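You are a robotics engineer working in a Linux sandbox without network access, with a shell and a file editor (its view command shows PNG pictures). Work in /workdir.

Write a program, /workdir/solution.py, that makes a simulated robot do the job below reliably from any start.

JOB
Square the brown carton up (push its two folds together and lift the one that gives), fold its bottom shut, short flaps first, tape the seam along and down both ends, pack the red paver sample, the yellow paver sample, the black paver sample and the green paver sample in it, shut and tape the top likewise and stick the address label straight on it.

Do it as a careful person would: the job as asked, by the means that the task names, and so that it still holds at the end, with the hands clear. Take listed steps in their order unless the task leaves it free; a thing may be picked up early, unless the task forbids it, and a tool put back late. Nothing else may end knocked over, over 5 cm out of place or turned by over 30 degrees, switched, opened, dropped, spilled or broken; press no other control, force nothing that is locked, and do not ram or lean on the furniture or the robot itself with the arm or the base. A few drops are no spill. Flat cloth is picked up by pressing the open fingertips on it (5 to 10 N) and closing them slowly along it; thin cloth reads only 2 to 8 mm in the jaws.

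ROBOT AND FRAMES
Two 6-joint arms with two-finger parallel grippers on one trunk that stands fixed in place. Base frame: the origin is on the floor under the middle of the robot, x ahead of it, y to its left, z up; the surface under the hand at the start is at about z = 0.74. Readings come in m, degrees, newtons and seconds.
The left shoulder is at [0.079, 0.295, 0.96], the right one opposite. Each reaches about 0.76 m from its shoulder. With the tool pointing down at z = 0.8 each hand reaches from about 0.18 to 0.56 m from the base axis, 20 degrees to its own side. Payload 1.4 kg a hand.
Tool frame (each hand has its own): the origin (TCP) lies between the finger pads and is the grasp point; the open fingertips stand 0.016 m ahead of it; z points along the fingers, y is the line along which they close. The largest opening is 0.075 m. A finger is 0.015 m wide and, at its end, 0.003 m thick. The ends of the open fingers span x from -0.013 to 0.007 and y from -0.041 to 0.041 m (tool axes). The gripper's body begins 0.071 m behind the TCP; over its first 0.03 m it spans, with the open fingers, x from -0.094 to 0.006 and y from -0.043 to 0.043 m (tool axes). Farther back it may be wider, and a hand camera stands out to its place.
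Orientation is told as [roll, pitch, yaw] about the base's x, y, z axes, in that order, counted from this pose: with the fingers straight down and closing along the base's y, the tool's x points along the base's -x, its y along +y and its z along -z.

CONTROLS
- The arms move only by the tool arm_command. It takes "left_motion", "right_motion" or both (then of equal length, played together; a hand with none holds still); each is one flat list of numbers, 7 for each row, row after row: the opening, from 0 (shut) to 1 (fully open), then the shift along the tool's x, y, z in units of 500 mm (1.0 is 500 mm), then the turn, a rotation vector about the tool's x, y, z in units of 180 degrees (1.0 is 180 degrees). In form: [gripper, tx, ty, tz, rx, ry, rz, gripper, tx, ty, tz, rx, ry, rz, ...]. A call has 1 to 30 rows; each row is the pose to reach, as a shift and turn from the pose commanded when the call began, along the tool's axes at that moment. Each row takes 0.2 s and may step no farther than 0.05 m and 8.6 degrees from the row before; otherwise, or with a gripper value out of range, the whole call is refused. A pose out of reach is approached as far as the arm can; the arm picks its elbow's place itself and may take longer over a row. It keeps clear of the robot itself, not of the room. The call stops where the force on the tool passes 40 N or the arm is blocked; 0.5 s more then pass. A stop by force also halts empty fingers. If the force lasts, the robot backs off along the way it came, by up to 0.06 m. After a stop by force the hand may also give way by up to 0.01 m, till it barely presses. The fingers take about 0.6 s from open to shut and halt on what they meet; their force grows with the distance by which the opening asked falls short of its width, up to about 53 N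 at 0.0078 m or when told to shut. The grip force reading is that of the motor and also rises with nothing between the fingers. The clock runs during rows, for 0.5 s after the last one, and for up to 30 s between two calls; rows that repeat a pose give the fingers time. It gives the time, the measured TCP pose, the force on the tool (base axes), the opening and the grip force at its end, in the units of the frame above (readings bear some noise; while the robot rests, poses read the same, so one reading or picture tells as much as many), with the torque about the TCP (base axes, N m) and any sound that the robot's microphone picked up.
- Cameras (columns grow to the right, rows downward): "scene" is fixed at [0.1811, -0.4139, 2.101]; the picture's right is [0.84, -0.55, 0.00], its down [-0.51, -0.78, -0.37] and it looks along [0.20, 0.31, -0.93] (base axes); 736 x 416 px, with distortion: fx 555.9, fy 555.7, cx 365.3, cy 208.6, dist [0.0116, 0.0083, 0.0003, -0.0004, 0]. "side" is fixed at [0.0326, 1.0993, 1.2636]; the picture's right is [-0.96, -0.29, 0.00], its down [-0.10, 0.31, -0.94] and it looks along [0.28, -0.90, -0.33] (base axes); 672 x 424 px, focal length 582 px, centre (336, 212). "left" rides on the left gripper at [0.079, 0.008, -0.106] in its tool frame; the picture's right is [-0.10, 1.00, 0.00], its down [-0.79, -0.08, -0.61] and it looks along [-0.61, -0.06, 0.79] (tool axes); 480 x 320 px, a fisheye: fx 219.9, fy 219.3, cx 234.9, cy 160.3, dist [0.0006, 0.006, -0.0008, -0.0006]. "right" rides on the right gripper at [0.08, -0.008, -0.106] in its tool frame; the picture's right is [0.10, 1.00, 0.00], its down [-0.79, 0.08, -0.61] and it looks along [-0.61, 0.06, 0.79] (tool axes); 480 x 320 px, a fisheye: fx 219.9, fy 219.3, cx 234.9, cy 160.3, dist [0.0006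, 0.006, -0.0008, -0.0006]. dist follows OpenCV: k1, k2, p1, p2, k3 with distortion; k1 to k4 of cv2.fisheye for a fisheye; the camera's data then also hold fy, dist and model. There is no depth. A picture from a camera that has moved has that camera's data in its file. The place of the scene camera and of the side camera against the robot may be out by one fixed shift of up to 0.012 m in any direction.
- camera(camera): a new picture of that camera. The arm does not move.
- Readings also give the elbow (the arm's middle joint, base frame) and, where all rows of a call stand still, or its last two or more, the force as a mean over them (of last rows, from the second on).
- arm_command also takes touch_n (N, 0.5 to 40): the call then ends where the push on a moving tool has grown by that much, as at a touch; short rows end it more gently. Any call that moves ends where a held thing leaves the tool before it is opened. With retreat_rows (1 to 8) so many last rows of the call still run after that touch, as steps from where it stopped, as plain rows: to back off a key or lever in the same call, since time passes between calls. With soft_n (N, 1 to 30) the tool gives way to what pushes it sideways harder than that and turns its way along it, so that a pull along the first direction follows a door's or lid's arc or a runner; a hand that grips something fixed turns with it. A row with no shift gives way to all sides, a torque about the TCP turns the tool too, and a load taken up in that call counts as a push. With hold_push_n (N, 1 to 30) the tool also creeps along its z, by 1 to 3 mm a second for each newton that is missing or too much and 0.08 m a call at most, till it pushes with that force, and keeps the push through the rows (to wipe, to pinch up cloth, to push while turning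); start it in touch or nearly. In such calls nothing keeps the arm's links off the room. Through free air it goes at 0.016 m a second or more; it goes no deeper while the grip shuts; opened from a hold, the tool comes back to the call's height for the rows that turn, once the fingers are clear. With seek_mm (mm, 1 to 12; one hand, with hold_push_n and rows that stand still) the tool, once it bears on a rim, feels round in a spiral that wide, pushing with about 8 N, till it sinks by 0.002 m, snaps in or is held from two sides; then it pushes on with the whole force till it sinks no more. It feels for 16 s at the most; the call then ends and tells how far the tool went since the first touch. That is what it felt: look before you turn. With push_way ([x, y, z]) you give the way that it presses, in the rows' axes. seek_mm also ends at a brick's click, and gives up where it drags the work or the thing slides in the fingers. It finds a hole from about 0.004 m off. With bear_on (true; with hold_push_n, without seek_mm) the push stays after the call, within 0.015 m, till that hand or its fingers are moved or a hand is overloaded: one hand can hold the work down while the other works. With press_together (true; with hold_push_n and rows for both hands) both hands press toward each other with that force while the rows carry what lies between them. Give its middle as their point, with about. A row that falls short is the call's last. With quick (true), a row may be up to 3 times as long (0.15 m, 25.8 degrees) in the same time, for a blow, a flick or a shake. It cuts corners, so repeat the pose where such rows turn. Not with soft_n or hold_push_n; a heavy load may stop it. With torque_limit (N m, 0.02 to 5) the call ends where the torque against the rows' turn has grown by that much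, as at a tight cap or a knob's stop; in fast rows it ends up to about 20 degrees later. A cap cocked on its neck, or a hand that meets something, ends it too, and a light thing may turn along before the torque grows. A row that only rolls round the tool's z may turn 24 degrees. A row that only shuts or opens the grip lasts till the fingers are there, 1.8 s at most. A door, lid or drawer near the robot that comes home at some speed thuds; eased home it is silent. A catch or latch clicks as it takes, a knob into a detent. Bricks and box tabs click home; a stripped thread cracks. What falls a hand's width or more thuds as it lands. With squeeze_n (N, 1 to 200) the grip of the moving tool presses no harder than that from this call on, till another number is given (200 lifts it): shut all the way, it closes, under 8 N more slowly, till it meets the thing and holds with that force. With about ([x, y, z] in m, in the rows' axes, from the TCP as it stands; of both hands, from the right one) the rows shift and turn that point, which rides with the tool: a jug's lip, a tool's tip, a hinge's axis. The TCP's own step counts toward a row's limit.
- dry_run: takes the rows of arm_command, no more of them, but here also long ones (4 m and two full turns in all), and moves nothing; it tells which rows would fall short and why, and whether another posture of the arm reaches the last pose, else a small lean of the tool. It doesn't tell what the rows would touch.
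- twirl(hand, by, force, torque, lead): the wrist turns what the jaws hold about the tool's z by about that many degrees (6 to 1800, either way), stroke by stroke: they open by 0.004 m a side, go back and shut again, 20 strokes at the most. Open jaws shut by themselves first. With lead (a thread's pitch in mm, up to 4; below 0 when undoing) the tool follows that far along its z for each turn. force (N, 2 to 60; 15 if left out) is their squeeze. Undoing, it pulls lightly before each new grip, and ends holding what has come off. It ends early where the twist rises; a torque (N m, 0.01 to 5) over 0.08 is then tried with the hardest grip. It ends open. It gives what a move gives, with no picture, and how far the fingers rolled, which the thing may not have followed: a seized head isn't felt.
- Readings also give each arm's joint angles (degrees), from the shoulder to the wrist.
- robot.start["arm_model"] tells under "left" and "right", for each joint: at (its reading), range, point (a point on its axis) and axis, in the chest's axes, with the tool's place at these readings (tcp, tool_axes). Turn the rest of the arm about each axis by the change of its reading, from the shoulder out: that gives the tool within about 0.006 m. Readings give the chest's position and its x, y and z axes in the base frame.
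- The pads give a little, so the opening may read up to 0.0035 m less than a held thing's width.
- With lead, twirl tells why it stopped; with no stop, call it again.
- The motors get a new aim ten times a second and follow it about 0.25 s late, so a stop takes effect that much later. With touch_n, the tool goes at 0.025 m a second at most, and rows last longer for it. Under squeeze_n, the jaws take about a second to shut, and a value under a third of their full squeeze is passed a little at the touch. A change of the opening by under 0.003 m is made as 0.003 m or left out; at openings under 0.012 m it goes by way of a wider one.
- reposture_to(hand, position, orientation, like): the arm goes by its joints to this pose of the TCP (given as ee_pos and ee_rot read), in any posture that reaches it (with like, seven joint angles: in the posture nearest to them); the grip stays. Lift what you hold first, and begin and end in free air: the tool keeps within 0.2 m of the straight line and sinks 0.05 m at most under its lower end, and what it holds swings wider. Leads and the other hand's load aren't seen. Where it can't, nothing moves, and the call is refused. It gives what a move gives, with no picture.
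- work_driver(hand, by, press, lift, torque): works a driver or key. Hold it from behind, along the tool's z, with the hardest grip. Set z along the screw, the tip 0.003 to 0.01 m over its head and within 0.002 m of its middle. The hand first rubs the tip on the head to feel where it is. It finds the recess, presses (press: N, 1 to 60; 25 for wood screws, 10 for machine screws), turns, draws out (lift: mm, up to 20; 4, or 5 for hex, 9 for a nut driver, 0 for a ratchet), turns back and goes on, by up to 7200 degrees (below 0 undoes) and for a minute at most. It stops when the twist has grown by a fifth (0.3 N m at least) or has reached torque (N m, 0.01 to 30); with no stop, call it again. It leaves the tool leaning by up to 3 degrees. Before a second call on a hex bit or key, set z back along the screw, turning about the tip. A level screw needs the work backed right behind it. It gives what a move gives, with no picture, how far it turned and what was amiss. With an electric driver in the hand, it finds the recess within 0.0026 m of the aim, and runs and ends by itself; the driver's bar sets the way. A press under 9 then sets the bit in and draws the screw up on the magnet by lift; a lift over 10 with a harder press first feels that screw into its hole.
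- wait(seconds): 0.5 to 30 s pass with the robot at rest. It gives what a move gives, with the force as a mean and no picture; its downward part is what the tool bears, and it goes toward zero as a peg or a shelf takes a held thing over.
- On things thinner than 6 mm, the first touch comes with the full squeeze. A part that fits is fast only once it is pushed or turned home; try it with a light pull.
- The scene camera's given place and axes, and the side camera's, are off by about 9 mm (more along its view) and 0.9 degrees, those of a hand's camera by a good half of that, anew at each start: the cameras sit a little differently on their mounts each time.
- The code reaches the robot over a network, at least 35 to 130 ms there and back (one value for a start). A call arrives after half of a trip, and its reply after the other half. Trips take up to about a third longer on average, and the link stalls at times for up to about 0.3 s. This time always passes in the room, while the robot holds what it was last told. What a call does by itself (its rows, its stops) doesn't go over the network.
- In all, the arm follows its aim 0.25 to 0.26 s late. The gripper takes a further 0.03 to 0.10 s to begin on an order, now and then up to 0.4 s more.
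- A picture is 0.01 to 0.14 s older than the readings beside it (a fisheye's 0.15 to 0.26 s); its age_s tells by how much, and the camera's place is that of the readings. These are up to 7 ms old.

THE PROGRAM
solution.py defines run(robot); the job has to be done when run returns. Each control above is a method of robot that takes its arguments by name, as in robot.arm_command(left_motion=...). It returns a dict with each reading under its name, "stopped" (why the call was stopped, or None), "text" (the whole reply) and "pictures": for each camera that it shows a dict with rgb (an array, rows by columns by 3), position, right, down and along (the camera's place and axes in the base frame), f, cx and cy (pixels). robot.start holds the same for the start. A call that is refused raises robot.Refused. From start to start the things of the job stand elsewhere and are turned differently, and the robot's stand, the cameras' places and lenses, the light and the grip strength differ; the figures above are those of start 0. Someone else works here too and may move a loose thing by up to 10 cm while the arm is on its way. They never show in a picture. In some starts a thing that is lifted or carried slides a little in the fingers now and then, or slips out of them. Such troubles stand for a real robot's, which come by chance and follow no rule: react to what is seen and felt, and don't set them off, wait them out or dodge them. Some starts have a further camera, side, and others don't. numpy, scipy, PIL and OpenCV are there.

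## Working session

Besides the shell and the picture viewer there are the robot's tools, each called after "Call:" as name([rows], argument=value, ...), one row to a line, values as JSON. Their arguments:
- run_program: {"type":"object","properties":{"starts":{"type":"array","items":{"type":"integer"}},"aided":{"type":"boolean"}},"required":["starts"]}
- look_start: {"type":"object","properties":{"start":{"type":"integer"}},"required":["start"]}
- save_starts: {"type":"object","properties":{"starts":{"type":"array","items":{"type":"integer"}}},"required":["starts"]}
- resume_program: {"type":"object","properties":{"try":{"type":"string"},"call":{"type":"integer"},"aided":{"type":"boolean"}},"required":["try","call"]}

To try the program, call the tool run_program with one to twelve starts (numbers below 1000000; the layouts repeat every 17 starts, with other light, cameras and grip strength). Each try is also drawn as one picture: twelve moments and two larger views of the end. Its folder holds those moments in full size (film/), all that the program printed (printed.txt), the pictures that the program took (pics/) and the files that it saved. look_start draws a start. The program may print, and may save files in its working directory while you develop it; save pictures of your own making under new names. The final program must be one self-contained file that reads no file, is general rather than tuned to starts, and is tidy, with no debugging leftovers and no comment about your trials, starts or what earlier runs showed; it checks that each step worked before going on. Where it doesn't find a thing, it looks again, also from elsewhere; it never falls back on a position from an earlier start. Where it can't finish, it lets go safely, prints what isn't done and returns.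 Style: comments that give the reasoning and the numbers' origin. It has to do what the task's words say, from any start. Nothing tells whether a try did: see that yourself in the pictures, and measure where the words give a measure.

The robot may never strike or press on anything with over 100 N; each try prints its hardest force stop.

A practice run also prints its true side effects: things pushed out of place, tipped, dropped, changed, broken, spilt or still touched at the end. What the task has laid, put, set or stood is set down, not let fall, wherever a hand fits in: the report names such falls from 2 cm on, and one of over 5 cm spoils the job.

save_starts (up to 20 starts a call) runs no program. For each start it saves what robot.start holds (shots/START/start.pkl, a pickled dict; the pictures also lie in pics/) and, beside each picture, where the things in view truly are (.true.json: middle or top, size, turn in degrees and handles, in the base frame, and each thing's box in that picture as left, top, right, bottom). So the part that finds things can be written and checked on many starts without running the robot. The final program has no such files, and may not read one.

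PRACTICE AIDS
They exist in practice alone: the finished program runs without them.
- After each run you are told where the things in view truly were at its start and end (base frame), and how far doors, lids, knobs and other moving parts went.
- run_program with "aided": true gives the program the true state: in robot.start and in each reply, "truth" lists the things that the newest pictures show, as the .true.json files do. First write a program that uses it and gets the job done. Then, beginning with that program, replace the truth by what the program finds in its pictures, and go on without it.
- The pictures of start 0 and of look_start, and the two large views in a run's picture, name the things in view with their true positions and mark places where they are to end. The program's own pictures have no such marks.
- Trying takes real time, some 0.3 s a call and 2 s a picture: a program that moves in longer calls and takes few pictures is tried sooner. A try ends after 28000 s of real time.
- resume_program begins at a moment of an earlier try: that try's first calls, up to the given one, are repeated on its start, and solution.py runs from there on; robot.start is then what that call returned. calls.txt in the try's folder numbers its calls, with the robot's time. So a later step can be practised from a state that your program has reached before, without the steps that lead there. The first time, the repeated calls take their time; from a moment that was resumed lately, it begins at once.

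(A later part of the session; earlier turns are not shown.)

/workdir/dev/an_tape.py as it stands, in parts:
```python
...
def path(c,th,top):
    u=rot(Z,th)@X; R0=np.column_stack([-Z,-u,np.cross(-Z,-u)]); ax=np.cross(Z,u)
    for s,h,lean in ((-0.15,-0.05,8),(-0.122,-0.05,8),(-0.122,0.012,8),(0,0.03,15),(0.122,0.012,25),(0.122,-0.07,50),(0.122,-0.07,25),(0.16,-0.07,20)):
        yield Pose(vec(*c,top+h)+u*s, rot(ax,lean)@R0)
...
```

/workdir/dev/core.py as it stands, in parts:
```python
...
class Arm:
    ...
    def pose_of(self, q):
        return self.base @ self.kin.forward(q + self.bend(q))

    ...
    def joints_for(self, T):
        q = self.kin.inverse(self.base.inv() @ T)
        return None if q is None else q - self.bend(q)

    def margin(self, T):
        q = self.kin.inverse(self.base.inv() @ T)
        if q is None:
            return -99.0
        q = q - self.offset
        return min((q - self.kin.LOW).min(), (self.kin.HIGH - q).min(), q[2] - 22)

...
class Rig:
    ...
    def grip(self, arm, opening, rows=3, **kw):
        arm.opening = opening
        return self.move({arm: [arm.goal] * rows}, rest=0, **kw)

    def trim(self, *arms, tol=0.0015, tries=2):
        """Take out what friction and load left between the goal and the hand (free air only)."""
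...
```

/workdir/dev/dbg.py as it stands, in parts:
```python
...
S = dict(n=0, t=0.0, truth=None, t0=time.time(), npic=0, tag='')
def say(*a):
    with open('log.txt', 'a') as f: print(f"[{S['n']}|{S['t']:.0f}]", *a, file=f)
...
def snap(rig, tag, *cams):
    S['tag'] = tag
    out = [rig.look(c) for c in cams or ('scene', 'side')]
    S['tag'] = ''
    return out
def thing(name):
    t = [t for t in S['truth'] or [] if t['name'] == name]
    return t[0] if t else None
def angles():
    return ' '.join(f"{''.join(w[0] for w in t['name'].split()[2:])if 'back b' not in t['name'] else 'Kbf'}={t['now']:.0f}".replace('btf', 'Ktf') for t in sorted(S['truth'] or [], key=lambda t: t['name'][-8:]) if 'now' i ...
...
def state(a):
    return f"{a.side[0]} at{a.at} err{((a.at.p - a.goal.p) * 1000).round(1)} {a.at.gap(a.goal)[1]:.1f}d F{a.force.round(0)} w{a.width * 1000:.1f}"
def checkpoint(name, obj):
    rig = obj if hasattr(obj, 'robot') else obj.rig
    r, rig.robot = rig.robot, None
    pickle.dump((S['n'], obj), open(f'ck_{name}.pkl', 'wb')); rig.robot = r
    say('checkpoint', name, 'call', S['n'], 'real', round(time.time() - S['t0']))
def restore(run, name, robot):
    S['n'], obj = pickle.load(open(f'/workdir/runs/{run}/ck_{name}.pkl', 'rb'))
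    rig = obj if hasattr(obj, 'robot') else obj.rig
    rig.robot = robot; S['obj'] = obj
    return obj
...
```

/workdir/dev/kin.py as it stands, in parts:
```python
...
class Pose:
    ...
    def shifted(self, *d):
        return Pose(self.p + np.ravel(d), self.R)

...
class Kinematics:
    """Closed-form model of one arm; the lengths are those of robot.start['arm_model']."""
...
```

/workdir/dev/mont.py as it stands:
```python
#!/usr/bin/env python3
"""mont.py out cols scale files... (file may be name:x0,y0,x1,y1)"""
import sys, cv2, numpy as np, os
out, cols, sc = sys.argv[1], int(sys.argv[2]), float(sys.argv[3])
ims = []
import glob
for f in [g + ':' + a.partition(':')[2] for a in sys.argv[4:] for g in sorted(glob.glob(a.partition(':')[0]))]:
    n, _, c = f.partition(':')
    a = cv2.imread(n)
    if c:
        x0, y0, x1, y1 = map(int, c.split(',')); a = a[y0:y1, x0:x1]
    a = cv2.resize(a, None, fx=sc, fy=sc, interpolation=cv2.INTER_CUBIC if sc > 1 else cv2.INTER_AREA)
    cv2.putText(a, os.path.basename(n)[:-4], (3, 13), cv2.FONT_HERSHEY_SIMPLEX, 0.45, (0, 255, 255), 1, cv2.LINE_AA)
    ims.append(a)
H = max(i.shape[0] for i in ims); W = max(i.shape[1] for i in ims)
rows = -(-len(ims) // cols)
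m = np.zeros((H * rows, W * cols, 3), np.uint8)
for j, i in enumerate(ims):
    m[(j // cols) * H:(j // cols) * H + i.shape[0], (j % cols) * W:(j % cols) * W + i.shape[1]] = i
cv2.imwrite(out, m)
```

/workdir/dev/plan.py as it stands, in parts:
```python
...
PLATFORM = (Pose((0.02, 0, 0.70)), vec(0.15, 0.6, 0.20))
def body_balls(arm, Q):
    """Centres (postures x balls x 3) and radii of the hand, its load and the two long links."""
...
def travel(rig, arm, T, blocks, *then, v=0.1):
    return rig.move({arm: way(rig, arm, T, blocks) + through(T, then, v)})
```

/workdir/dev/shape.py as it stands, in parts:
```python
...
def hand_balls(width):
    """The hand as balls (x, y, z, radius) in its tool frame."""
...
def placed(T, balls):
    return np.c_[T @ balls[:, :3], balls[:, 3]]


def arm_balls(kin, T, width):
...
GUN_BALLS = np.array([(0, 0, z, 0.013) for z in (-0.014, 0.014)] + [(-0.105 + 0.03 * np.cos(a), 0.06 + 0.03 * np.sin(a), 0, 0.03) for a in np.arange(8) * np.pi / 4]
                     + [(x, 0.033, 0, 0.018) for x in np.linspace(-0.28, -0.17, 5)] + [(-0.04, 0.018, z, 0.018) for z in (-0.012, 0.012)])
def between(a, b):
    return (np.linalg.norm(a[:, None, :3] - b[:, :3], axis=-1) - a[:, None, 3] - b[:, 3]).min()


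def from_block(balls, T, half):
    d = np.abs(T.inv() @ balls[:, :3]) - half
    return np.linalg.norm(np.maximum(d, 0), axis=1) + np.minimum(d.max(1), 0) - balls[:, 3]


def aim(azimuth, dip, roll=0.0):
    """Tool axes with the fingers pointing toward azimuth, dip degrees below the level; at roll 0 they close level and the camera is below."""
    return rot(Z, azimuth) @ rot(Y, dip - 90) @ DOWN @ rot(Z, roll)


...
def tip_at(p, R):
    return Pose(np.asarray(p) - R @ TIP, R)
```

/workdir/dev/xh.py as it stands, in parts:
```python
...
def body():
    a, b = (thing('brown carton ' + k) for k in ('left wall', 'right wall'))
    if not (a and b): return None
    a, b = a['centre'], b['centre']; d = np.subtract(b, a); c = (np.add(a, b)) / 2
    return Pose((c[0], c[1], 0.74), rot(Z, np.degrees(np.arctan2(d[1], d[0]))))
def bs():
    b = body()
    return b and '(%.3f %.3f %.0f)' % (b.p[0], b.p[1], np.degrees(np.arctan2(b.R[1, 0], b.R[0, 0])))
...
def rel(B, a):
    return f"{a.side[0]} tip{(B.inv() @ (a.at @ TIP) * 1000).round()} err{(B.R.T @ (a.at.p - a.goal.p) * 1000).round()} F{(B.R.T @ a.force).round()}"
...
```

```bash
cd /workdir; cat > solution.py <<'E'
import sys
sys.path.insert(0, '/workdir/dev')
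from xh import *
@guarded
def run(robot):
    rig = restore('050_start9', 'upright', robot); L, R = rig.arms
    B = Pose((0.402, -0.114, 0.74), rot(Z, -54))
    box = lambda: [(B @ Pose((0, 0, 0.088)), vec(0.115, 0.08, 0.088))]
    feeder = [(Pose((0.545, 0.22, 0.78)), vec(0.075, 0.062, 0.04))]
    pav = [Pose((x, y, 0.7575), rot(Z, w + 90)) for x, y, w in ((0.312, 0.151, -53), (0.422, 0.204, -15), (0.299, 0.344, 126), (0.493, 0.338, -121))]
    half = vec(0.0375, 0.0225, 0.0175)
    travel(rig, R, R.pose_of(PARK), box())
    for i, (s, layer) in enumerate(((1, 0), (-1, 0), (1, 1), (-1, 1))):
        P = pav[i]; blocks = box() + feeder + [(Q, half) for Q in pav[i + 1:]]
        L.opening = 0.9; opts = []
        for az in (0, 180):
            for d in (52, 60, 68, 76):
                G = Pose((0, 0, 0.008), aim(az, d)); T = P @ G
                if min(L.margin(T), L.margin(T.shifted(0, 0, 0.06))) < 5: continue
                b = body_balls(L, L.joints_for(T)); balls = np.c_[b[0][0], b[1]]
                c = min(from_block(balls, Q, h).min() for Q, h in blocks + [PLATFORM])
                opts.append((min(c, 0.012) - d * 1e-4, az, d, c))
        _, az, d, c = max(opts); say('pick', i, az, d, round(c, 3))
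        T = P @ Pose((0, 0, 0.008), aim(az, d))
        travel(rig, L, T.shifted(0, 0, 0.05), blocks + [(P, half)]); rig.trim(L)
        rig.go(L, T, v=0.08); rig.trim(L); rig.grip(L, 0.0, rows=4)
        L.opening = 0; L.load = (0.27, 0 * Z); say(state(L))
        rig.go(L, T.shifted(0, 0, 0.06), v=0.1); say(state(L))
        L.carried = np.array([(*(T.inv() @ (P @ vec(x, 0, 0))), 0.03) for x in (-0.02, 0.02)])
        dp = min(d, 56); z0 = 0.008 + 0.035 * layer + 0.0255 + 0.006 + 0.035 * np.sin(np.radians(d - dp))
        at = lambda y, z, t, dip=dp: B @ Pose((0.058, s * y, z), rot(X, s * t) @ aim(0, dip))
        travel(rig, L, at(0, 0.225, 0, 46), blocks); rig.trim(L); snap(rig, 'above%d' % i, 'left')
        rig.go(L, at(0, 0.17, 0, 50), at(0.005, 0.135, 3), at(0.036, z0 + 0.04, 16), v=0.08); rig.trim(L); say(rel(B, L))
        stop = rig.go(L, at(0.036, z0, 16), v=0.05); say(stop, rel(B, L)); snap(rig, 'set%d' % i, 'left', 'scene')
        L.load = (0, 0 * Z); L.carried = np.zeros((0, 4)); rig.grip(L, 0.7, rows=4)
        rig.go(L, at(0.03, z0 + 0.04, 16), at(0.005, 0.135, 3), at(0, 0.17, 0, 50), at(0, 0.225, 0, 46), v=0.1)
        snap(rig, 'out%d' % i, 'left'); say(bs(), angles(), [((1000 * (B.inv() @ t['centre'])).round(), t['yaw'], t['tilt']) for t in S['truth'] if 'paver' in t['name'] and t['centre'][1] < 0])
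        b = body()
        if b: B = Pose(b.p + (0, 0.002, 0), rot(Z, thing('brown carton')['yaw']) if thing('brown carton') else B.R)
    checkpoint('packed', rig)
E
```

```text
(no output)
```

Call:
resume_program(try="050_start9", call=287, aided=true)

```text
start 9: the program ran to its end; ended at 589 s after 82 calls; force stops 0; side effects: none; picture: runs/051_start9/film.png
truly, at the start (base frame, m): brown carton middle [0.41, -0.025, 0.742], turned -90.0 degrees; paver sample middle [0.312, 0.151, 0.757], turned -53.0 degrees; brown carton inside top [0.368, -0.025, 0.818], turned -90.0 degrees; paver sample middle [0.493, 0.338, 0.757], turned -121.0 degrees; paver sample middle [0.422, 0.204, 0.757], turned -15.0 degrees; paver sample middle [0.299, 0.344, 0.757], turned 126.0 degrees; address label middle [0.53, 0.22, 0.815], turned -90.0 degrees; brown carton left bottom flap middle [0.328, 0.01, 0.748], turned to 0.0 degrees (shut 90.0, open 0.0); brown carton front bottom flap middle [0.324, -0.025, 0.742], turned to 0.0 degrees (shut 90.0, open 0.0); brown carton back bottom flap middle [0.324, -0.175, 0.751], turned to 0.0 degrees (shut 90.0, open 0.0); brown carton left wall middle [0.41, 0.01, 0.748], turned to 2.0 degrees (shut 90.0, open 0.0); brown carton back wall middle [0.41, -0.175, 0.751], turned to 178.0 degrees (shut 90.0, open 0.0); brown carton left top flap middle [0.492, 0.01, 0.748], turned to 0.0 degrees (shut 90.0, open 0.0); brown carton front top flap middle [0.496, -0.025, 0.742], turned to 0.0 degrees (shut 90.0, open 0.0); label feeder middle [0.556, 0.22, 0.777], turned -90.0 degrees; brown carton back top flap middle [0.496, -0.175, 0.751], turned to 0.0 degrees (shut 90.0, open 0.0)
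truly, at the end (base frame, m): brown carton middle [0.459, -0.07, 0.79], turned -53.0 degrees; paver sample middle [0.469, -0.141, 0.765], turned -143.0 degrees; brown carton inside top [0.397, -0.116, 0.748], turned -53.0 degrees; paver sample middle [0.402, -0.194, 0.8], turned -145.0 degrees; paver sample middle [0.402, -0.191, 0.765], turned -146.0 degrees; paver sample middle [0.476, -0.141, 0.8], turned 42.0 degrees; address label middle [0.53, 0.22, 0.815], turned -90.0 degrees; brown carton right top flap middle [0.466, -0.208, 0.872], turned to -0.0 degrees (shut 90.0, open 0.0); brown carton front top flap middle [0.459, -0.07, 0.876], turned to -1.5 degrees (shut 90.0, open 0.0); brown carton back top flap middle [0.338, -0.167, 0.876], turned to -1.5 degrees (shut 90.0, open 0.0); brown carton right wall middle [0.465, -0.208, 0.79], turned to 87.4 degrees (shut 90.0, open 0.0); brown carton left top flap middle [0.332, -0.029, 0.872], turned to 0.0 degrees (shut 90.0, open 0.0); brown carton back wall middle [0.339, -0.167, 0.79], turned to 92.6 degrees (shut 90.0, open 0.0); brown carton right bottom flap middle [0.442, -0.179, 0.745], turned to 89.7 degrees (shut 90.0, open 0.0); brown carton back bottom flap middle [0.37, -0.144, 0.742], turned to 90.0 degrees (shut 90.0, open 0.0); brown carton front bottom flap middle [0.428, -0.093, 0.742], turned to 90.0 degrees (shut 90.0, open 0.0)
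truly, parts that move: brown carton left bottom flap turns from 90 (shut) to 0 (open) degrees: 0 at the start, 0 to 89.9 on the way, 89.7 at the end; brown carton front bottom flap turns from 90 (shut) to 0 (open) degrees: 0 at the start, 0 to 90.3 on the way, 90 at the end; brown carton back bottom flap turns from 90 (shut) to 0 (open) degrees: 0 at the start, 0 to 90.2 on the way, 90 at the end; brown carton left wall turns from 90 (shut) to 0 (open) degrees: 2 at the start, 2 to 87.4 on the way, 87.4 at the end; brown carton back wall turns from 90 (shut) to 0 (open) degrees: 178 at the start, 92.6 to 178 on the way, 92.6 at the end; brown carton left top flap turns from 90 (shut) to 0 (open) degrees: 0 at the start, 0 to 0 on the way, 0 at the end; brown carton front top flap turns from 90 (shut) to 0 (open) degrees: 0 at the start, -1.5 to 1.5 on the way, -1.5 at the end; brown carton back top flap turns from 90 (shut) to 0 (open) degrees: 0 at the start, -1.5 to 1.1 on the way, -1.5 at the end
```

```bash
cd /workdir; d=$(ls -d runs/*|tail -1); cat $d/log.txt; python dev/mont.py v/a.png 4 0.8 "$d/p*_left.png" "$d/p*_scene.png:220,100,520,300"
```

```text
[288|442] pick 0 0 52 0.016
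[294|453] l at(0.3128 0.1494 0.7663 | -0.4 -37.9 37.2) err[ 0.8 -1.6  0.8] 0.3d F[ 0. -0.  2.] w44.7
[295|455] l at(0.3094 0.1539 0.8242 | 1.1 -37.8 36.3) err[-2.6  2.9 -1.3] 0.9d F[ 1. -0. -3.] w44.7
[302|470] l tip[68. 39. 71.] err[-1.  1.  1.] F[-4.  1. -2.]
[303|472] None l tip[71. 39. 38.] err[2. 1. 7.] F[-1.  0. -1.]
[308|477] None bw=93 rw=87 rbf=90 Kbf=90 fbf=90 rtf=-0 Ktf=1 ftf=1 ltf=0 [(array([62., 41., 25.]), -144.0, 0)]
[308|477] pick 1 0 52 -0.001
[315|493] l at(0.4238 0.2030 0.7640 | -0.4 -37.9 74.8) err[ 1.8 -1.  -1.5] 0.6d F[-1.  1.  1.] w44.7
[316|494] l at(0.4213 0.2045 0.8223 | 1.2 -38.2 73.9) err[-0.7  0.5 -3.2] 1.0d F[ 1. -2. -4.] w44.7
[323|510] l tip[ 70. -40.  75.] err[ 1. -1.  4.] F[-3. -1. -2.]
[324|512] None l tip[ 72. -39.  37.] err[ 3. -1.  7.] F[-3.  1. -1.]
[329|517] None bw=93 rw=87 rbf=90 Kbf=90 fbf=90 rtf=-0 ftf=1 Ktf=0 ltf=0 [(array([62., 38., 25.]), -143.0, 0), (array([ 62., -45.,  25.]), -145.0, 0)]
[329|517] pick 2 180 68 0.015
[335|530] l at(0.2997 0.3436 0.7652 | -0.3 -22.0 36.1) err[ 0.7 -0.4 -0.3] 0.3d F[-2.  1.  1.] w44.9
[336|531] l at(0.2989 0.3437 0.8254 | -0.1 -21.8 36.0) err[-0.1 -0.3 -0.1] 0.3d F[-0. -0. -2.] w44.9
[343|545] l tip[ 70.  40. 118.] err[1. 2. 6.] F[ 1. -0. -1.]
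[344|547] None l tip[70. 40. 79.] err[2. 2. 7.] F[-1. -0. -2.]
[349|552] None bw=93 rw=87 rbf=90 Kbf=90 fbf=90 rtf=-0 Ktf=0 ftf=-2 ltf=0 [(array([61., 38., 25.]), -143.0, 0), (array([ 61., -45.,  25.]), -145.0, 0), (array([65., 44., 60.]), 42.0, 0)]
[349|552] pick 3 0 52 0.014
[355|565] l at(0.4925 0.3399 0.7655 | 0.0 -37.8 -30.7) err[-0.5  1.9 -0. ] 0.4d F[-3. -2.  1.] w44.7
[356|567] l at(0.4936 0.3394 0.8232 | -0.1 -37.7 -30.6) err[ 0.6  1.4 -2.3] 0.4d F[ 1.  1. -4.] w44.7
[363|582] l tip[ 66. -39. 107.] err[-3. -1.  1.] F[-5. -1. -2.]
[364|584] None l tip[ 71. -39.  72.] err[ 2. -0.  7.] F[-2.  0. -1.]
[369|588] None bw=93 rw=87 rbf=90 Kbf=90 fbf=90 rtf=-0 ftf=-2 Ktf=-2 ltf=0 [(array([61., 38., 25.]), -143.0, 0), (array([ 65., -47.,  60.]), -145.0, 0), (array([ 62., -45.,  25.]), -146.0, 0), (array([65., 44., 60.]), 42.0, 0)]
[369|588] checkpoint packed call 369 real 411
[369|588] end real 411
```

View /workdir/v/a.png

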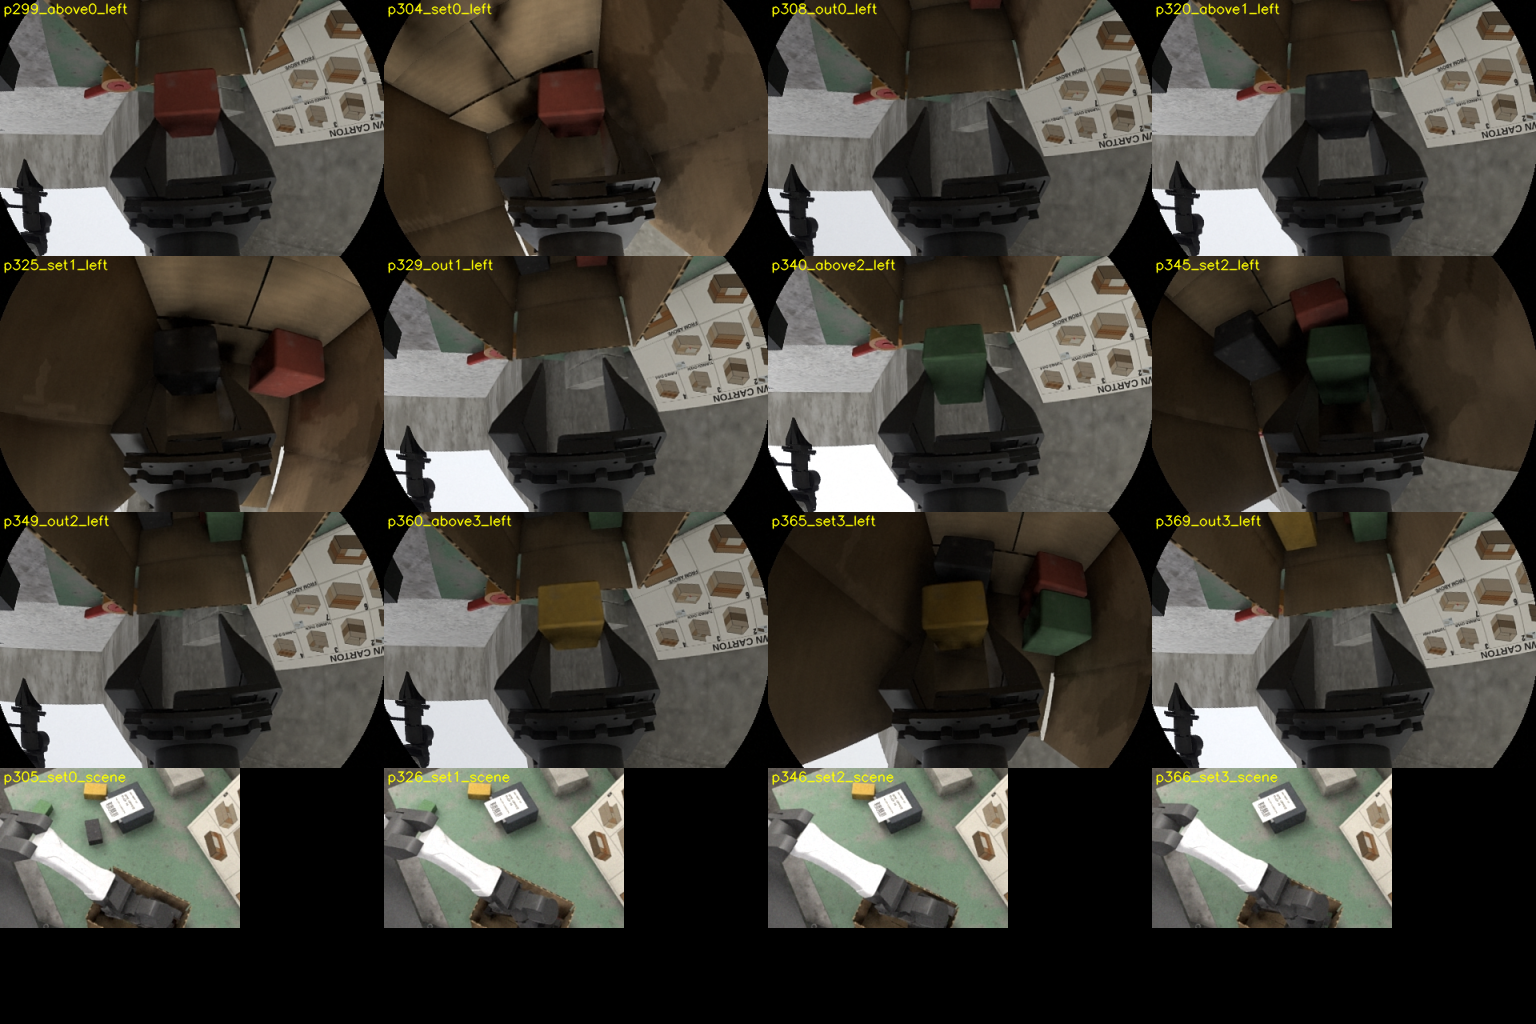

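```bash
cd /workdir
for r in 016 029 030 037 040 041 042 044 045; do echo "#### $r"; tail -n +4 runs/${r}_start9/solution.py; done; cat dev/x_stand.py
```

```text
#### 016
from dbg import *
@guarded
def run(robot):
    rig = restore('015_start9', 'slid', robot); L, R = rig.arms
    F = Pose((0.414, -0.094, 0.74), rot(Z, -76))
    RL = Pose(R=aim(0, 52, -90)); RR = Pose(R=aim(90, 68, 0))
    L.opening = R.opening = 0
    l = lambda s, h, f=0: pushing(F @ tip_at(vec(-0.11 + s, 0, h), RL.R), F.R @ vec(f, 0, -(2 + 0.1 * f if f else 0)), TIP)
    r = lambda s, h, f=0: pushing(F @ tip_at(vec(0.26 + s, 0, h), RR.R), F.R @ vec(-f, 0, 0), TIP)
    tip = lambda a: (F.inv() @ (a.at @ TIP) * 1000).round(1)
    say(L.margin(l(-0.02, 0.1)), R.margin(r(0.02, 0.06)))
    rig.move({L: L.swing(l(-0.025, 0.1)), R: R.swing(r(0.025, 0.06))})
    rig.move({L: L.line(l(-0.025, 0.002), v=0.1), R: R.line(r(0.025, 0.003), v=0.1)}); say(state(L), state(R))
    rig.move({L: L.line(l(-0.004, 0.002), l(-0.004, 0.002, 3), v=0.04), R: R.line(r(0.005, 0.003), r(0.005, 0.003, 3), v=0.04)}); say(tip(L), tip(R))
    F0, F1 = F, Pose((0.41, -0.09, 0.74), rot(Z, -85)); pl, pr = [], []
    for F in steps(F0, F1, 0.05, 8):
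        pl.append(l(-0.004, 0.003, 3)); pr.append(r(0.005, 0.004, 3))
    rig.move({L: pl, R: pr}); say(tip(L), tip(R))
    for f, up in ((8, 0.018), (24, 0.018)):
        rig.move({L: L.line(l(-0.004, 0.002, f), v=0.04), R: R.line(r(0.005, up, f), v=0.04)})
        say(f, up, tip(L), tip(R), L.force, R.force)
    snap(rig, 'pop', 'right'); say(wall())
    arc = lambda th, f: r(0.005 - 0.15 * (1 - np.cos(np.radians(th))), 0.15 * np.sin(np.radians(th)) - 0.002, f)
    for th, f in ((15, 12), (30, 5), (50, 3), (70, 2), (90, 2)):
        rig.move({L: L.line(l(-0.004, 0.002, f), v=0.04), R: R.line(arc(th - 10, f + 2), arc(th, f), v=0.06)})
        snap(rig, 'arc', 'right'); say(th, f, tip(L), tip(R), (R.at.p - R.goal.p).round(4), L.force, R.force, wall())
    rig.go(R, arc(70, 0), arc(50, 0), arc(35, 0), arc(35, 0).shifted(0, -0.03, 0.03), v=0.08)
    snap(rig, 'free', 'right', 'side', 'scene'); say(wall())
    checkpoint('pop', rig)
    th0 = wall()[0] if wall()[0] else 46
    R.opening = 0.8; RV = rot(Y, 18) @ aim(90, 68, 0)
    def vee(th, f=0, out=0.0, up=0.0):
        t = np.radians(th); corner = vec(0.11 + 0.15 * np.cos(t) + 0.003 + out, 0, 0.008 + 0.15 * np.sin(t) + up)
        a = vec(-0.003, 0.031, 0.015); a = a if (RV @ a)[0] < 0 else a * [1, -1, 1]
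        return pushing(F @ Pose(corner - vec(0.06, 0, 0) - RV @ a, RV), F.R @ vec(-1.5 if f else 0, 0, -f), TIP)
    rig.go(R, R.goal.shifted(0, 0, 0.06)); rig.go(R, vee(th0, 0, 0.02, 0.05), vee(th0, 0, 0.02, 0.004), vee(th0, 0, 0, 0.004), v=0.08)
    rig.go(R, *[vee(t, 0, 0, 0.002) for t in np.linspace(th0, 88, 6)], vee(92, 6), v=0.06); snap(rig, 'vee', 'side', 'right'); say(state(R), wall())
    rig.go(L, l(-0.03, 0.004), l(-0.12, 0.15))
    for th in (105, 120, 135):
        rig.go(R, vee(th - 7, 4), vee(th, 3), v=0.05); snap(rig, 'over', 'right'); say(th, state(R), wall())
    snap(rig, 'over', 'side')
    rig.go(R, vee(120, 1), vee(105, 1), vee(90, 0, 0, 0.003), vee(85, 0, 0.02, 0.04), v=0.06)
    snap(rig, 'free', 'right', 'side'); say(wall()); rig.park(); snap(rig, 'free', 'scene'); say(carton())
    checkpoint('sq', rig)
#### 029
from dbg import *
def body():
    a, b = (thing('brown carton ' + k) for k in ('left wall', 'right wall'))
    if not (a and b): return None
    a, b = a['centre'], b['centre']; d = np.subtract(b, a); c = (np.add(a, b)) / 2
    return Pose((c[0], c[1], 0.74), rot(Z, np.degrees(np.arctan2(d[1], d[0]))))
@guarded
def run(robot):
    rig = restore('028_start9', 'one', robot); L, R = rig.arms
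    B = Pose((0.415, -0.0805, 0.74), rot(Z, -60)); H = 0.171
    def arc(n, a, R3, r=0.055, w=0.0, off=0.005, f=0.0):
        d = 0.11 if n % 180 == 0 else 0.075
        P = Pose(R=rot(Z, n)) @ Pose((d, 0, H), rot(Y, -a))
        return pushing(B @ tip_at(P @ vec(off, w, r), R3), B.R @ P.R @ vec(-f, 0, 0), TIP)
    RR = aim(125, 75, 35)
    rig.go(R, arc(0, 0, aim(130, 55, 15), off=0.03), v=0.05); snap(rig, 'rest', 'left'); say(angles(), body())
    rig.go(R, arc(0, 0, RR, w=-0.04, off=0.03))
    for a in (0, 10, 20, 30, 45, 60, 75, 90):
        rig.go(R, arc(0, a, RR, w=-0.04), v=0.04); snap(rig, 'a%d' % a, 'left')
        say(a, 'tip', (B.inv() @ (R.at @ TIP) - vec(0.11, 0, H)).round(3), 'err', (B.R.T @ (R.at.p - R.goal.p) * 1000).round(), 'F', (B.R.T @ R.force).round(), angles())
    snap(rig, 'end', 'right', 'scene')
    checkpoint('one', rig)
#### 030
@guarded
def run(robot):
    rig = restore('029_start9', 'one', robot); L, R = rig.arms
    B = Pose((0.412, -0.083, 0.74), rot(Z, -60.5)); H = 0.171
    A = lambda *a, **k: arc(B, H, *a, **k)
    def see(tag, cam='left'):
        snap(rig, tag, cam); say(tag, rel(B, L), rel(B, R), angles(), bs())
    RR = aim(125, 75, 35); RD = aim(120, 75, -15)
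    rig.go(R, A(0, 90, RR, 0.05, -0.04, f=3), v=0.04); see('90')
    rig.go(R, A(0, 60, RR, 0.05, -0.04), A(0, 25, RR, 0.05, -0.04), v=0.05); see('rel90')
    rig.go(R, A(0, 30, RD, 0.04), *[A(0, a, RD, 0.037, f=4.5) for a in (60, 75, 90, 105, 120, 135)], v=0.05); see('135')
    rig.go(R, *[A(0, a, RD, 0.037) for a in (120, 100, 80, 60)], A(0, 50, RD, 0.04).shifted(0, 0, 0.04), v=0.06); see('rel135')
    RB = rot(X, 30) @ aim(180, 68, 180); R.opening = 0.8
    back = lambda off, f=0: pushing(B @ tip_at(vec(0.11 + off, 0, H - 0.025), RB), B.R @ vec(-f, 0, 0), TIP)
    rig.go(R, R.goal.shifted(B.R @ vec(0.05, 0, 0.02))); rig.jump(R, back(0.04).shifted(0, 0, 0.06)); rig.go(R, back(0.025), back(0.008), v=0.08)
    RL = aim(0, 48, 0); RE = aim(15, 70, 15)
    rig.grip(L, 0.3); rig.go(L, L.goal.shifted(0, 0, 0.05), v=0.1); L.opening = 0
    rig.go(L, A(180, 0, RL, 0.11, off=0.03), A(180, 0, RL, 0.055, off=0.02), v=0.15); see('l0', 'right')
    rig.move({L: L.line(A(180, 0, RL, 0.055, f=1.5), A(180, 10, RL, 0.055, f=4), A(180, 25, RL, 0.055, f=4.5), v=0.04), R: R.line(back(0.005, 4.5), v=0.04)}); see('l25', 'right')
    rig.move({L: L.line(A(180, 45, RL, 0.05, f=4), A(180, 60, RL, 0.05, f=3.5), v=0.04), R: R.line(back(0.005, 1.5), v=0.04)}); see('l60', 'right')
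    rig.move({L: L.line(A(180, 75, RE, 0.04, f=4), A(180, 90, RE, 0.04, f=4), v=0.04), R: R.line(back(0.02), v=0.04)}); see('l90', 'right')
    rig.go(L, *[A(180, a, RE, 0.037, f=4.5) for a in (105, 120, 135)], v=0.05); see('l135', 'right')
    rig.go(L, *[A(180, a, RE, 0.037) for a in (120, 100, 80, 60)], A(180, 50, RE, 0.04).shifted(0, 0, 0.06), v=0.06); see('lrel', 'right')
    rig.go(R, R.goal.shifted(0, 0, 0.08))
    checkpoint('shorts', rig)
#### 037
@guarded
def run(robot):
    rig = restore('030_start9', 'shorts', robot); L, R = rig.arms
    B = Pose((0.379, -0.046, 0.74), rot(Z, -57)); H = 0.171
    A = lambda *a, **k: arc(B, H, *a, **k)
    blk = [(B @ Pose((0, 0, 0.123)), vec(0.112, 0.08, 0.125))]
    def see(tag, cam='left'):
        snap(rig, tag, cam); say(tag, rel(B, L), rel(B, R), angles(), bs())
    def fork(b, z=-0.007, y=0.003, f=0):
        return pushing(B @ (Pose((0, -0.072, H - 0.007), rot(X, -b)) @ tip_at(vec(-0.074, -y - 0.003, z + 0.007), aim(0, 38, 0))), vec(0, 0, -f), TIP)
    L.opening = 0.6; R.opening = 0
    travel(rig, L, fork(0, 0.11, 0), blk, fork(0, 0.055, 0)); rig.grip(L, 0); say(state(L))
    RD = aim(90, 65, 0); w = 0.035
    travel(rig, R, A(0, 40, RD, 0.045, w).shifted(0, 0, 0.07), blk, A(0, 50, RD, 0.045, w))
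    rig.grip(L, 0.17)
    rig.move({L: L.line(fork(0, 0.02, f=1), fork(0, f=4), v=0.05), R: R.line(A(0, 75, RD, 0.045, w, f=1), A(0, 98, RD, 0.045, w, f=3), v=0.05)})
    see('down')
    rig.go(L, fork(30, f=5), w=15); see('t30')
    RN = aim(95, 55, 0); N = lambda a, r=0.055, **k: A(-90, a, RN, r, 0.04, **k)
    rig.go(R, A(0, 80, RD, 0.045, w), A(0, 80, RD, 0.045, w).shifted(0, 0, 0.10), v=0.12)
    rig.go(L, fork(48, f=5), w=15)
    rig.go(R, N(40, 0.1, off=0.03), N(40, off=0.015), v=0.12); rig.go(R, N(45, f=2), v=0.04); see('over')
    checkpoint('over', rig)
    rig.grip(L, 0.22)
    rig.move({L: L.line(fork(48, 0.005).along(0, 0, -0.01), fork(48, 0.02).along(0, 0, -0.06), v=0.08), R: R.line(N(47, f=3.5))}); see('out')
    rig.go(R, *[N(a, f=f) for a, f in ((60, 4), (75, 4), (92, 5), (92, 8))], v=0.04); see('n90')
    checkpoint('near', rig)
    pin = lambda a, r=0.05, f=0: pushing(B @ flap(90, a, H) @ Pose((-0.06, 0, r), aim(0, 50, 0)), vec(0, 0, -f), 0 * Z)
    L.opening = 0.6
    rig.go(L, L.goal.shifted(0, 0, 0.04), pin(0, 0.12), pin(0), v=0.12); rig.grip(L, 0); say(state(L))
    rig.go(L, pin(10, f=3), pin(30, f=3), pin(50, f=3), w=15); see('f50')
    rig.go(L, pin(70, f=3), w=15); see('f70')
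    rig.go(L, pin(50), pin(37)); rig.grip(L, 0.3); rig.go(L, pin(37, 0.11)); see('frel')
    checkpoint('both', rig)
    L.opening = 0.9; RS = aim(0, 45, 0)
    def straddle(y, z, f=0): return pushing(B @ tip_at(vec(-0.06, y, H + 0.004 + z), RS), vec(0, 0, -f), TIP)
    rig.go(L, straddle(0.02, 0.085), straddle(0.02, 0.05), v=0.1)
    rig.go(L, straddle(0.012, 0.035, 3), straddle(0.003, 0.015, 5), straddle(0, 0, 6), straddle(0, 0, 12), v=0.04); see('shut')
    rig.go(R, R.goal.along(0, 0, -0.08), v=0.1); see('alone'); snap(rig, 'alone', 'right', 'side', 'scene')
    checkpoint('shut', rig)
#### 040
@guarded
def run(robot):
    rig = restore('037_start9', 'over', robot); L, R = rig.arms
    B = Pose((0.379, -0.046, 0.74), rot(Z, -57)); H = 0.171
    def see(tag, cam='left'):
        snap(rig, tag, cam); say(tag, rel(B, L), rel(B, R), angles(), bs())
    def fork(b, z=-0.007, y=0.003, f=0):
        return pushing(B @ (Pose((0, -0.072, H - 0.007), rot(X, -b)) @ tip_at(vec(-0.074, -y - 0.003, z + 0.007), aim(0, 38, 0))), vec(0, 0, -f), TIP)
    RN = aim(95, 55, 0)
    def N(z, f, y=-0.034): return pushing(B @ tip_at(vec(0.04, y, H + 0.008 + z), RN), vec(0, 0, -f), TIP)
    rig.go(R, N(0.025, 5), v=0.03); see('press')
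    rig.grip(L, 0.25)
    rig.go(L, fork(48, 0.015), v=0.05); see('up')
    rig.go(L, fork(48, 0.03).along(0, 0, -0.07), v=0.08); see('out')
    rig.go(R, N(0.012, 6), N(0, 8), v=0.04); see('n90')
    checkpoint('near', rig)
    if thing('brown carton front bottom flap')['now'] < 70: return
    pin = lambda a, r=0.05, f=0: pushing(B @ flap(90, a, H) @ Pose((-0.06, 0.004, r), aim(0, 50, 0)), vec(0, 0, -f), 0 * Z)
    L.opening = 0.7
    rig.go(L, L.goal.shifted(0, 0, 0.04), pin(0, 0.12), pin(0), v=0.12); rig.grip(L, 0); say(state(L))
    if L.width < 0.001: return
    rig.go(L, pin(10, f=3), pin(30, f=3), pin(50, f=3), w=15); see('f50')
    rig.go(L, pin(70, f=3), w=15); see('f70')
    rig.go(L, pin(50), pin(37)); rig.grip(L, 0.3); rig.go(L, pin(37, 0.11)); see('frel')
    checkpoint('both', rig)
    L.opening = 0.9; RS = aim(0, 45, 0)
    def straddle(y, z, f=0): return pushing(B @ tip_at(vec(-0.06, y, H + 0.004 + z), RS), vec(0, 0, -f), TIP)
    rig.go(L, straddle(0.02, 0.085), straddle(0.02, 0.05), v=0.1)
    rig.go(L, straddle(0.012, 0.035, 3), straddle(0.003, 0.015, 5), straddle(0, 0, 6), straddle(0, 0, 12), v=0.04); see('shut')
    rig.go(R, R.goal.along(0, 0, -0.08), v=0.1); see('alone'); snap(rig, 'alone', 'right', 'scene')
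    checkpoint('shut', rig)
#### 041
@guarded
def run(robot):
    rig = restore('040_start9', 'near', robot); L, R = rig.arms
    B = Pose((0.384, -0.042, 0.74), rot(Z, -56)); H = 0.171
    def see(tag, cam='left'):
        snap(rig, tag, cam); say(tag, rel(B, L), rel(B, R), angles(), bs())
    def fork(b, z=-0.007, y=0.003, f=0):
        return pushing(B @ (Pose((0, -0.072, H - 0.007), rot(X, -b)) @ tip_at(vec(-0.074, -y - 0.003, z + 0.007), aim(0, 38, 0))), vec(0, 0, -f), TIP)
    RN = aim(95, 55, 0)
    def N(z, f, y=-0.034): return pushing(B @ tip_at(vec(0.04, y, H + 0.008 + z), RN), vec(0, 0, -f), TIP)
    rig.go(R, N(-0.002, 12, -0.03), v=0.04); see('n90')
    if thing('brown carton front bottom flap')['now'] < 70: return
    pin = lambda a, r=0.05, f=0: pushing(B @ flap(90, a, H) @ Pose((-0.06, 0, r), aim(0, 50, 0)), vec(0, 0, -f), 0 * Z)
    L.opening = 0.7
    rig.go(L, L.goal.shifted(0, 0, 0.04), pin(0, 0.12), pin(0), v=0.12); rig.grip(L, 0); say(state(L))
    if L.width < 0.001: return
    rig.go(L, pin(10, f=3), pin(30, f=3), pin(50, f=3), w=15); see('f50')
    rig.go(L, pin(70, f=3), w=15); see('f70')
    rig.go(L, pin(50), pin(37)); rig.grip(L, 0.3); rig.go(L, pin(37, 0.11)); see('frel')
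    checkpoint('both', rig)
    L.opening = 0.9; RS = aim(0, 45, 0)
    def straddle(y, z, f=0): return pushing(B @ tip_at(vec(-0.06, y, H + 0.004 + z), RS), vec(0, 0, -f), TIP)
    rig.go(L, straddle(0.02, 0.085), straddle(0.02, 0.05), v=0.1)
    rig.go(L, straddle(0.012, 0.035, 3), straddle(0.003, 0.015, 5), straddle(0, 0, 6), straddle(0, 0, 12), v=0.04); see('shut')
    rig.go(R, R.goal.along(0, 0, -0.08), v=0.1); see('alone'); snap(rig, 'alone', 'right', 'scene')
    checkpoint('shut', rig)
#### 042
@guarded
def run(robot):
    rig = restore('041_start9', 'both', robot); L, R = rig.arms
    B = Pose((0.383, -0.042, 0.74), rot(Z, -56)); H = 0.175
    blk = [(B @ Pose((0, 0, 0.09)), vec(0.115, 0.08, 0.09))]
    def see(tag, *cam):
        snap(rig, tag, *cam); say(tag, rel(B, L), gun_rel(B, R), angles(), bs())
    L.opening = 0.6; RS = aim(0, 45, 0)
    def straddle(y, z, fy=0, f=0): return pushing(B @ tip_at(vec(-0.07, y, H + 0.004 + z), RS), B.R @ vec(0, -fy, -f), TIP)
    rig.go(L, straddle(0.022, 0.085), straddle(0.022, 0.055), v=0.1)
    rig.go(L, straddle(0.018, 0.042, 1.5, 2), straddle(0.004, 0.025, 2.5, 6), straddle(0, 0.01, 1, 9), straddle(0, 0, 0, 12), v=0.04); see('shut', 'left')
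    rig.move({R: R.line(R.goal.along(0, 0, -0.08), v=0.1), L: L.line(straddle(0, 0, 0, 16))}); see('alone', 'left')
    G = Pose((0.5551, -0.4893, 0.769), rot(Z, 50.4)); R.opening = 0.7
    travel(rig, R, (G @ GRIP_B).along(0, 0, -0.08), blk, G @ GRIP_B); rig.trim(R); R.bias *= 0
    rig.grip(R, 0, rows=5); say(state(R)); R.load = (0.4, GRIP_B.inv() @ vec(-0.12, 0.045, 0)); R.carried = placed(GRIP_B.inv(), GUN_BALLS)
    rig.go(R, R.goal.shifted(0, 0, 0.1), v=0.08)
    travel(rig, R, gun_at(B, 0.16, H - 0.04, 3), blk); rig.trim(R); see('ready', 'side', 'scene', 'right'); say(extra())
    checkpoint('ready', rig)
    rig.go(R, gun_at(B, 0.127, H - 0.04, 3), gun_at(B, 0.125, H - 0.04, 3, fx=-4), v=0.04); see('touch', 'side', 'right'); say(extra())
    rig.go(R, gun_at(B, 0.125, H - 0.01, 3, fx=-4, fz=1), v=0.03); see('up', 'right'); say(extra())
    rig.go(R, gun_at(B, 0.122, H + 0.008, 6, fx=-4, fz=1), gun_at(B, 0.113, H + 0.014, 10, fx=-3, fz=-2), gun_at(B, 0.09, H + 0.012, 15, fx=-2, fz=-6), v=0.03); see('edge', 'side', 'right'); say(extra())
    rig.go(R, gun_at(B, 0.03, H + 0.012, 15, fx=-2, fz=-8), v=0.04); see('mid', 'side', 'scene', 'right'); say(extra())
    checkpoint('mid', rig)
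#### 044
@guarded
def run(robot):
    rig = restore('042_start9', 'mid', robot); L, R = rig.arms
    B = Pose((0.383, -0.044, 0.74), rot(Z, -56)); H = 0.171
    blk = [(B @ Pose((0, 0, 0.09)), vec(0.115, 0.08, 0.09))]
    def see(tag, *cam):
        snap(rig, tag, *cam); say(tag, gun_rel(B, R), angles(), bs(), thing('brown carton') and thing('brown carton')['centre'])
    rig.go(L, Pose(L.goal.p, L.goal.R), L.goal.along(0, 0, -0.05), v=0.08)
    T = L.pose_of(vec(-5, 22, 92, 78, 42, -105))
    travel(rig, L, T, blk); see('view', 'left')
    g = lambda *a, **k: gun_at(B, *a, **k)
    rig.go(R, g(-0.05, H + 0.012, 25, fx=-0.5, fz=-6), g(-0.105, H + 0.012, 40, fx=-0.5, fz=-5), v=0.04); see('end', 'left')
    rig.go(R, g(-0.12, H + 0.011, 45, fz=-1), g(-0.128, H, 48, fx=-0.3), g(-0.128, H - 0.02, 48, fz=-0.5), v=0.025); see('over', 'left')
    rig.go(R, g(-0.128, H - 0.055, 48, fz=-0.5), v=0.025); see('down', 'left', 'side')
    checkpoint('down', rig)
    for l, x in ((35, -0.129), (25, -0.133), (15, -0.138), (5, -0.142)):
        rig.go(R, g(x, H - 0.055, l, fz=-0.5), v=0.025, w=10); see('cut%d' % l, 'left')
    rig.go(R, g(-0.17, H - 0.06, 10), v=0.025); see('off', 'left', 'side'); say(extra())
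#### 045
@guarded
def run(robot):
    rig = restore('044_start9', 'down', robot); L, R = rig.arms; S['n'] = 250
    R.read(robot.start); B = Pose((0.383, -0.044, 0.74), rot(Z, -56)); H = 0.171
    g = lambda *a, **k: gun_at(B, *a, **k)
    R.goal = g(-0.17, H - 0.06, 10); R.cmd = R.motor_rows([R.goal], 1)[-1]
    rig.go(R, g(-0.2, H - 0.05, 15), g(-0.2, H + 0.06, 20), v=0.08)
    B = Pose((0.391, -0.057, 0.74), rot(Z, -55))
    blk = [(B @ Pose((0, 0, 0.09)), vec(0.13, 0.08, 0.09))]
    travel(rig, R, g(0.3, H + 0.06, 10, y=-0.05), blk)
    snap(rig, 'done', 'left', 'side', 'scene'); say(bs(), extra(), [t['name'] for t in S['truth']])
    checkpoint('taped', rig)
    for eye, tg in (((-0.25, 0.08, 0.28), (-0.1, 0, 0.14)), ((0.0, 0.02, 0.42), (0, 0, 0.17))):
        T = cam_pose(L, B @ vec(*eye), B @ vec(*tg), lambda T: clearance(L, [L.joints_for(T)], blk + [PLATFORM], R)[0] > 0.03)
        if T: travel(rig, L, T, blk); snap(rig, 'look', 'left')
import sys
sys.path.insert(0, '/workdir/dev')
from shape import *
from dbg import *
def pose():
    t = {k: thing('brown carton ' + k) for k in ('left wall', 'right wall', 'back wall', 'left top flap', 'left bottom flap')}
    return ' '.join(f"{''.join(w[0] for w in k.split())}{v['centre']}" for k, v in t.items() if v), angles()
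@guarded
def run(robot):
    rig = restore('016_start9', 'sq', robot); L, R = rig.arms
    B0 = Pose((0.413, -0.074, 0.74), rot(Z, -84)).along(0.011, 0, 0)
    B1 = Pose((0.43, -0.11, 0.74), rot(Z, -60))
    def hand(ph, pitch, bend=None, lift=0.0):
        a = np.radians(ph); bend = pitch - ph if bend is None else bend
        B = B0.toward(B1, ph / 90).shifted(0, 0, 0.077 * np.cos(a) + 0.123 * np.sin(a) + lift)
        p = rot(X, -ph) @ (vec(-0.035, -0.048, 0.075) + rot(X, -bend) @ vec(0, -0.055, 0))
        return B @ Pose(p, rot(X, -pitch) @ rot(Z, -50) @ aim(90, 0, 90))
    L.opening = 0.8
    T = hand(0, 30, 0, 0.008)
    rig.jump(L, T.along(0, 0, -0.07).shifted(0, 0, 0.03)); rig.go(L, T.along(0, 0, -0.06), T, v=0.1); say(state(L))
    snap(rig, 'in', 'side', 'left')
    L.opening = 0.3; rig.go(L, hand(0, 30, 18), v=0.05)
    L.opening = 0; rig.go(L, hand(0, 30), v=0.03); say(state(L))
    snap(rig, 'grip', 'side', 'left'); say(pose())
    rig.go(L, hand(15, 42), hand(30, 55, lift=0.005), hand(45, 66, lift=0.01), hand(60, 77, lift=0.01), v=0.1); say(state(L))
    snap(rig, 'mid', 'side', 'left'); say(pose())
    rig.go(L, hand(75, 88, lift=0.015), hand(90, 97, lift=0.025), hand(90, 90, lift=0), v=0.08); say(state(L))
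    snap(rig, 'down', 'side', 'left'); say(pose())
    rig.grip(L, 0.4); rig.go(L, L.goal.along(0, 0, -0.08))
    snap(rig, 'free', 'left'); say(pose())
    rig.park(); snap(rig, 'stood'); say(carton())
    checkpoint('stood', rig)
```

```bash
cd /workdir; cat > dev/an_x.py <<'E'
from plan import *
GRIP_B = Pose((-0.178, 0.033, -0.004), rot(Y, -20) @ rot(Z, 180) @ DOWN)
GUN_UP = np.column_stack([-Z, X, -Y])
KL,KR=Kinematics('left'),Kinematics('right')
def gun(B,x,z,lean): return B@Pose((x,0,z),rot(Y,-lean)@GUN_UP)
H=0.171
path=[(0.02,H+0.012,15),(-0.05,H+0.012,25),(-0.105,H+0.012,40),(-0.126,H,46),(-0.126,H-0.055,46),(-0.16,H-0.055,15)]
for bx,by,w in ((0.43,-0.08,-55),(0.43,-0.08,-46),(0.43,-0.12,-48),(0.46,-0.09,-46)):
    B=Pose((bx,by,0.74),rot(Z,w))
    Rb=np.concatenate([np.r_[arm_balls(KR,gun(B,*p)@GRIP_B,0.022),placed(gun(B,*p),GUN_BALLS)] for p in path])
    print(bx,by,w,'R margins',[int(KR.margin(gun(B,*p)@GRIP_B)) for p in [(0.125,H-0.05,3)]+path], [int(KR.margin(gun(B,x,z-0.071,l)@GRIP_B)) for x,z,l in [(0.125,H-0.05,3)]+path])
    res=[]
    for x in (-0.09,-0.05,0,0.04):
      for az in range(-105,46,15):
        for dip in (30,40,50,60):
          for roll in (-90,-60,-30,0,30,60,90):
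            R=aim(az,dip,roll); T=B@tip_at((x,0.06,H+0.006),R); m=KL.margin(T)
            if m<10: continue
            hb=placed(T,hand_balls(0)); hb=hb[hand_balls(0)[:,2]<-0.02]
            cb=from_block(hb,B@Pose((0,0,H/2)),vec(0.114,0.079,H/2+0.003)).min()
            if cb<0.008: continue
            c=between(arm_balls(KL,T,0),Rb)
            res.append((round(min(c/0.04,m/20),2),x,az,dip,roll,int(m),int(c*1000),int(cb*1000),(R.T@-Z).round(2).tolist()))
    [print(*r) for r in sorted(res,reverse=True)[:5]]
E
cd dev; python an_x.py
```

```text
0.43 -0.08 -55 R margins [59, 61, 61, 39, 33, 33, 55] [48, 46, 48, 39, 33, 33, 46]
0.34 -0.09 -45 30 -90 28 13 15 [0.0, 0.87, 0.5]
0.3 -0.09 -30 30 -60 34 11 15 [0.43, 0.75, 0.5]
0.26 -0.09 -45 30 -60 28 10 16 [0.43, 0.75, 0.5]
0.25 -0.09 -45 30 -30 29 10 18 [0.75, 0.43, 0.5]
0.19 -0.09 -30 40 -60 44 7 20 [0.38, 0.66, 0.64]
0.43 -0.08 -46 R margins [51, 61, 57, 47, 39, 39, 49] [51, 46, 42, 46, 39, 39, 38]
0.8 -0.09 -45 30 -90 31 31 15 [0.0, 0.87, 0.5]
0.8 -0.09 -60 30 -90 28 31 18 [0.0, 0.87, 0.5]
0.79 -0.09 -60 40 -90 26 31 22 [0.0, 0.77, 0.64]
0.78 -0.09 -45 30 -60 32 31 16 [0.43, 0.75, 0.5]
0.78 -0.09 -60 50 -90 22 31 26 [0.0, 0.64, 0.77]
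0.43 -0.12 -48 R margins [47, 58, 52, 47, 39, 39, 44] [47, 43, 38, 40, 39, 36, 32]
0.84 0 -45 30 -60 35 33 15 [0.43, 0.75, 0.5]
0.81 0 -60 30 0 18 32 19 [0.87, 0.0, 0.5]
0.8 -0.09 -45 30 -90 32 31 15 [0.0, 0.87, 0.5]
0.8 -0.09 -60 30 -90 28 31 18 [0.0, 0.87, 0.5]
0.79 0.04 -45 30 -60 17 31 15 [0.43, 0.75, 0.5]
0.46 -0.09 -46 R margins [49, 65, 59, 52, 44, 44, 50] [49, 51, 45, 46, 44, 42, 39]
0.8 -0.09 -45 30 -90 31 31 15 [0.0, 0.87, 0.5]
0.8 -0.09 -60 30 -90 22 31 18 [0.0, 0.87, 0.5]
0.79 -0.09 -60 40 -90 19 31 22 [0.0, 0.77, 0.64]
0.78 -0.09 -45 30 -60 32 31 16 [0.43, 0.75, 0.5]
0.78 -0.09 -60 40 -60 19 31 23 [0.38, 0.66, 0.64]
```

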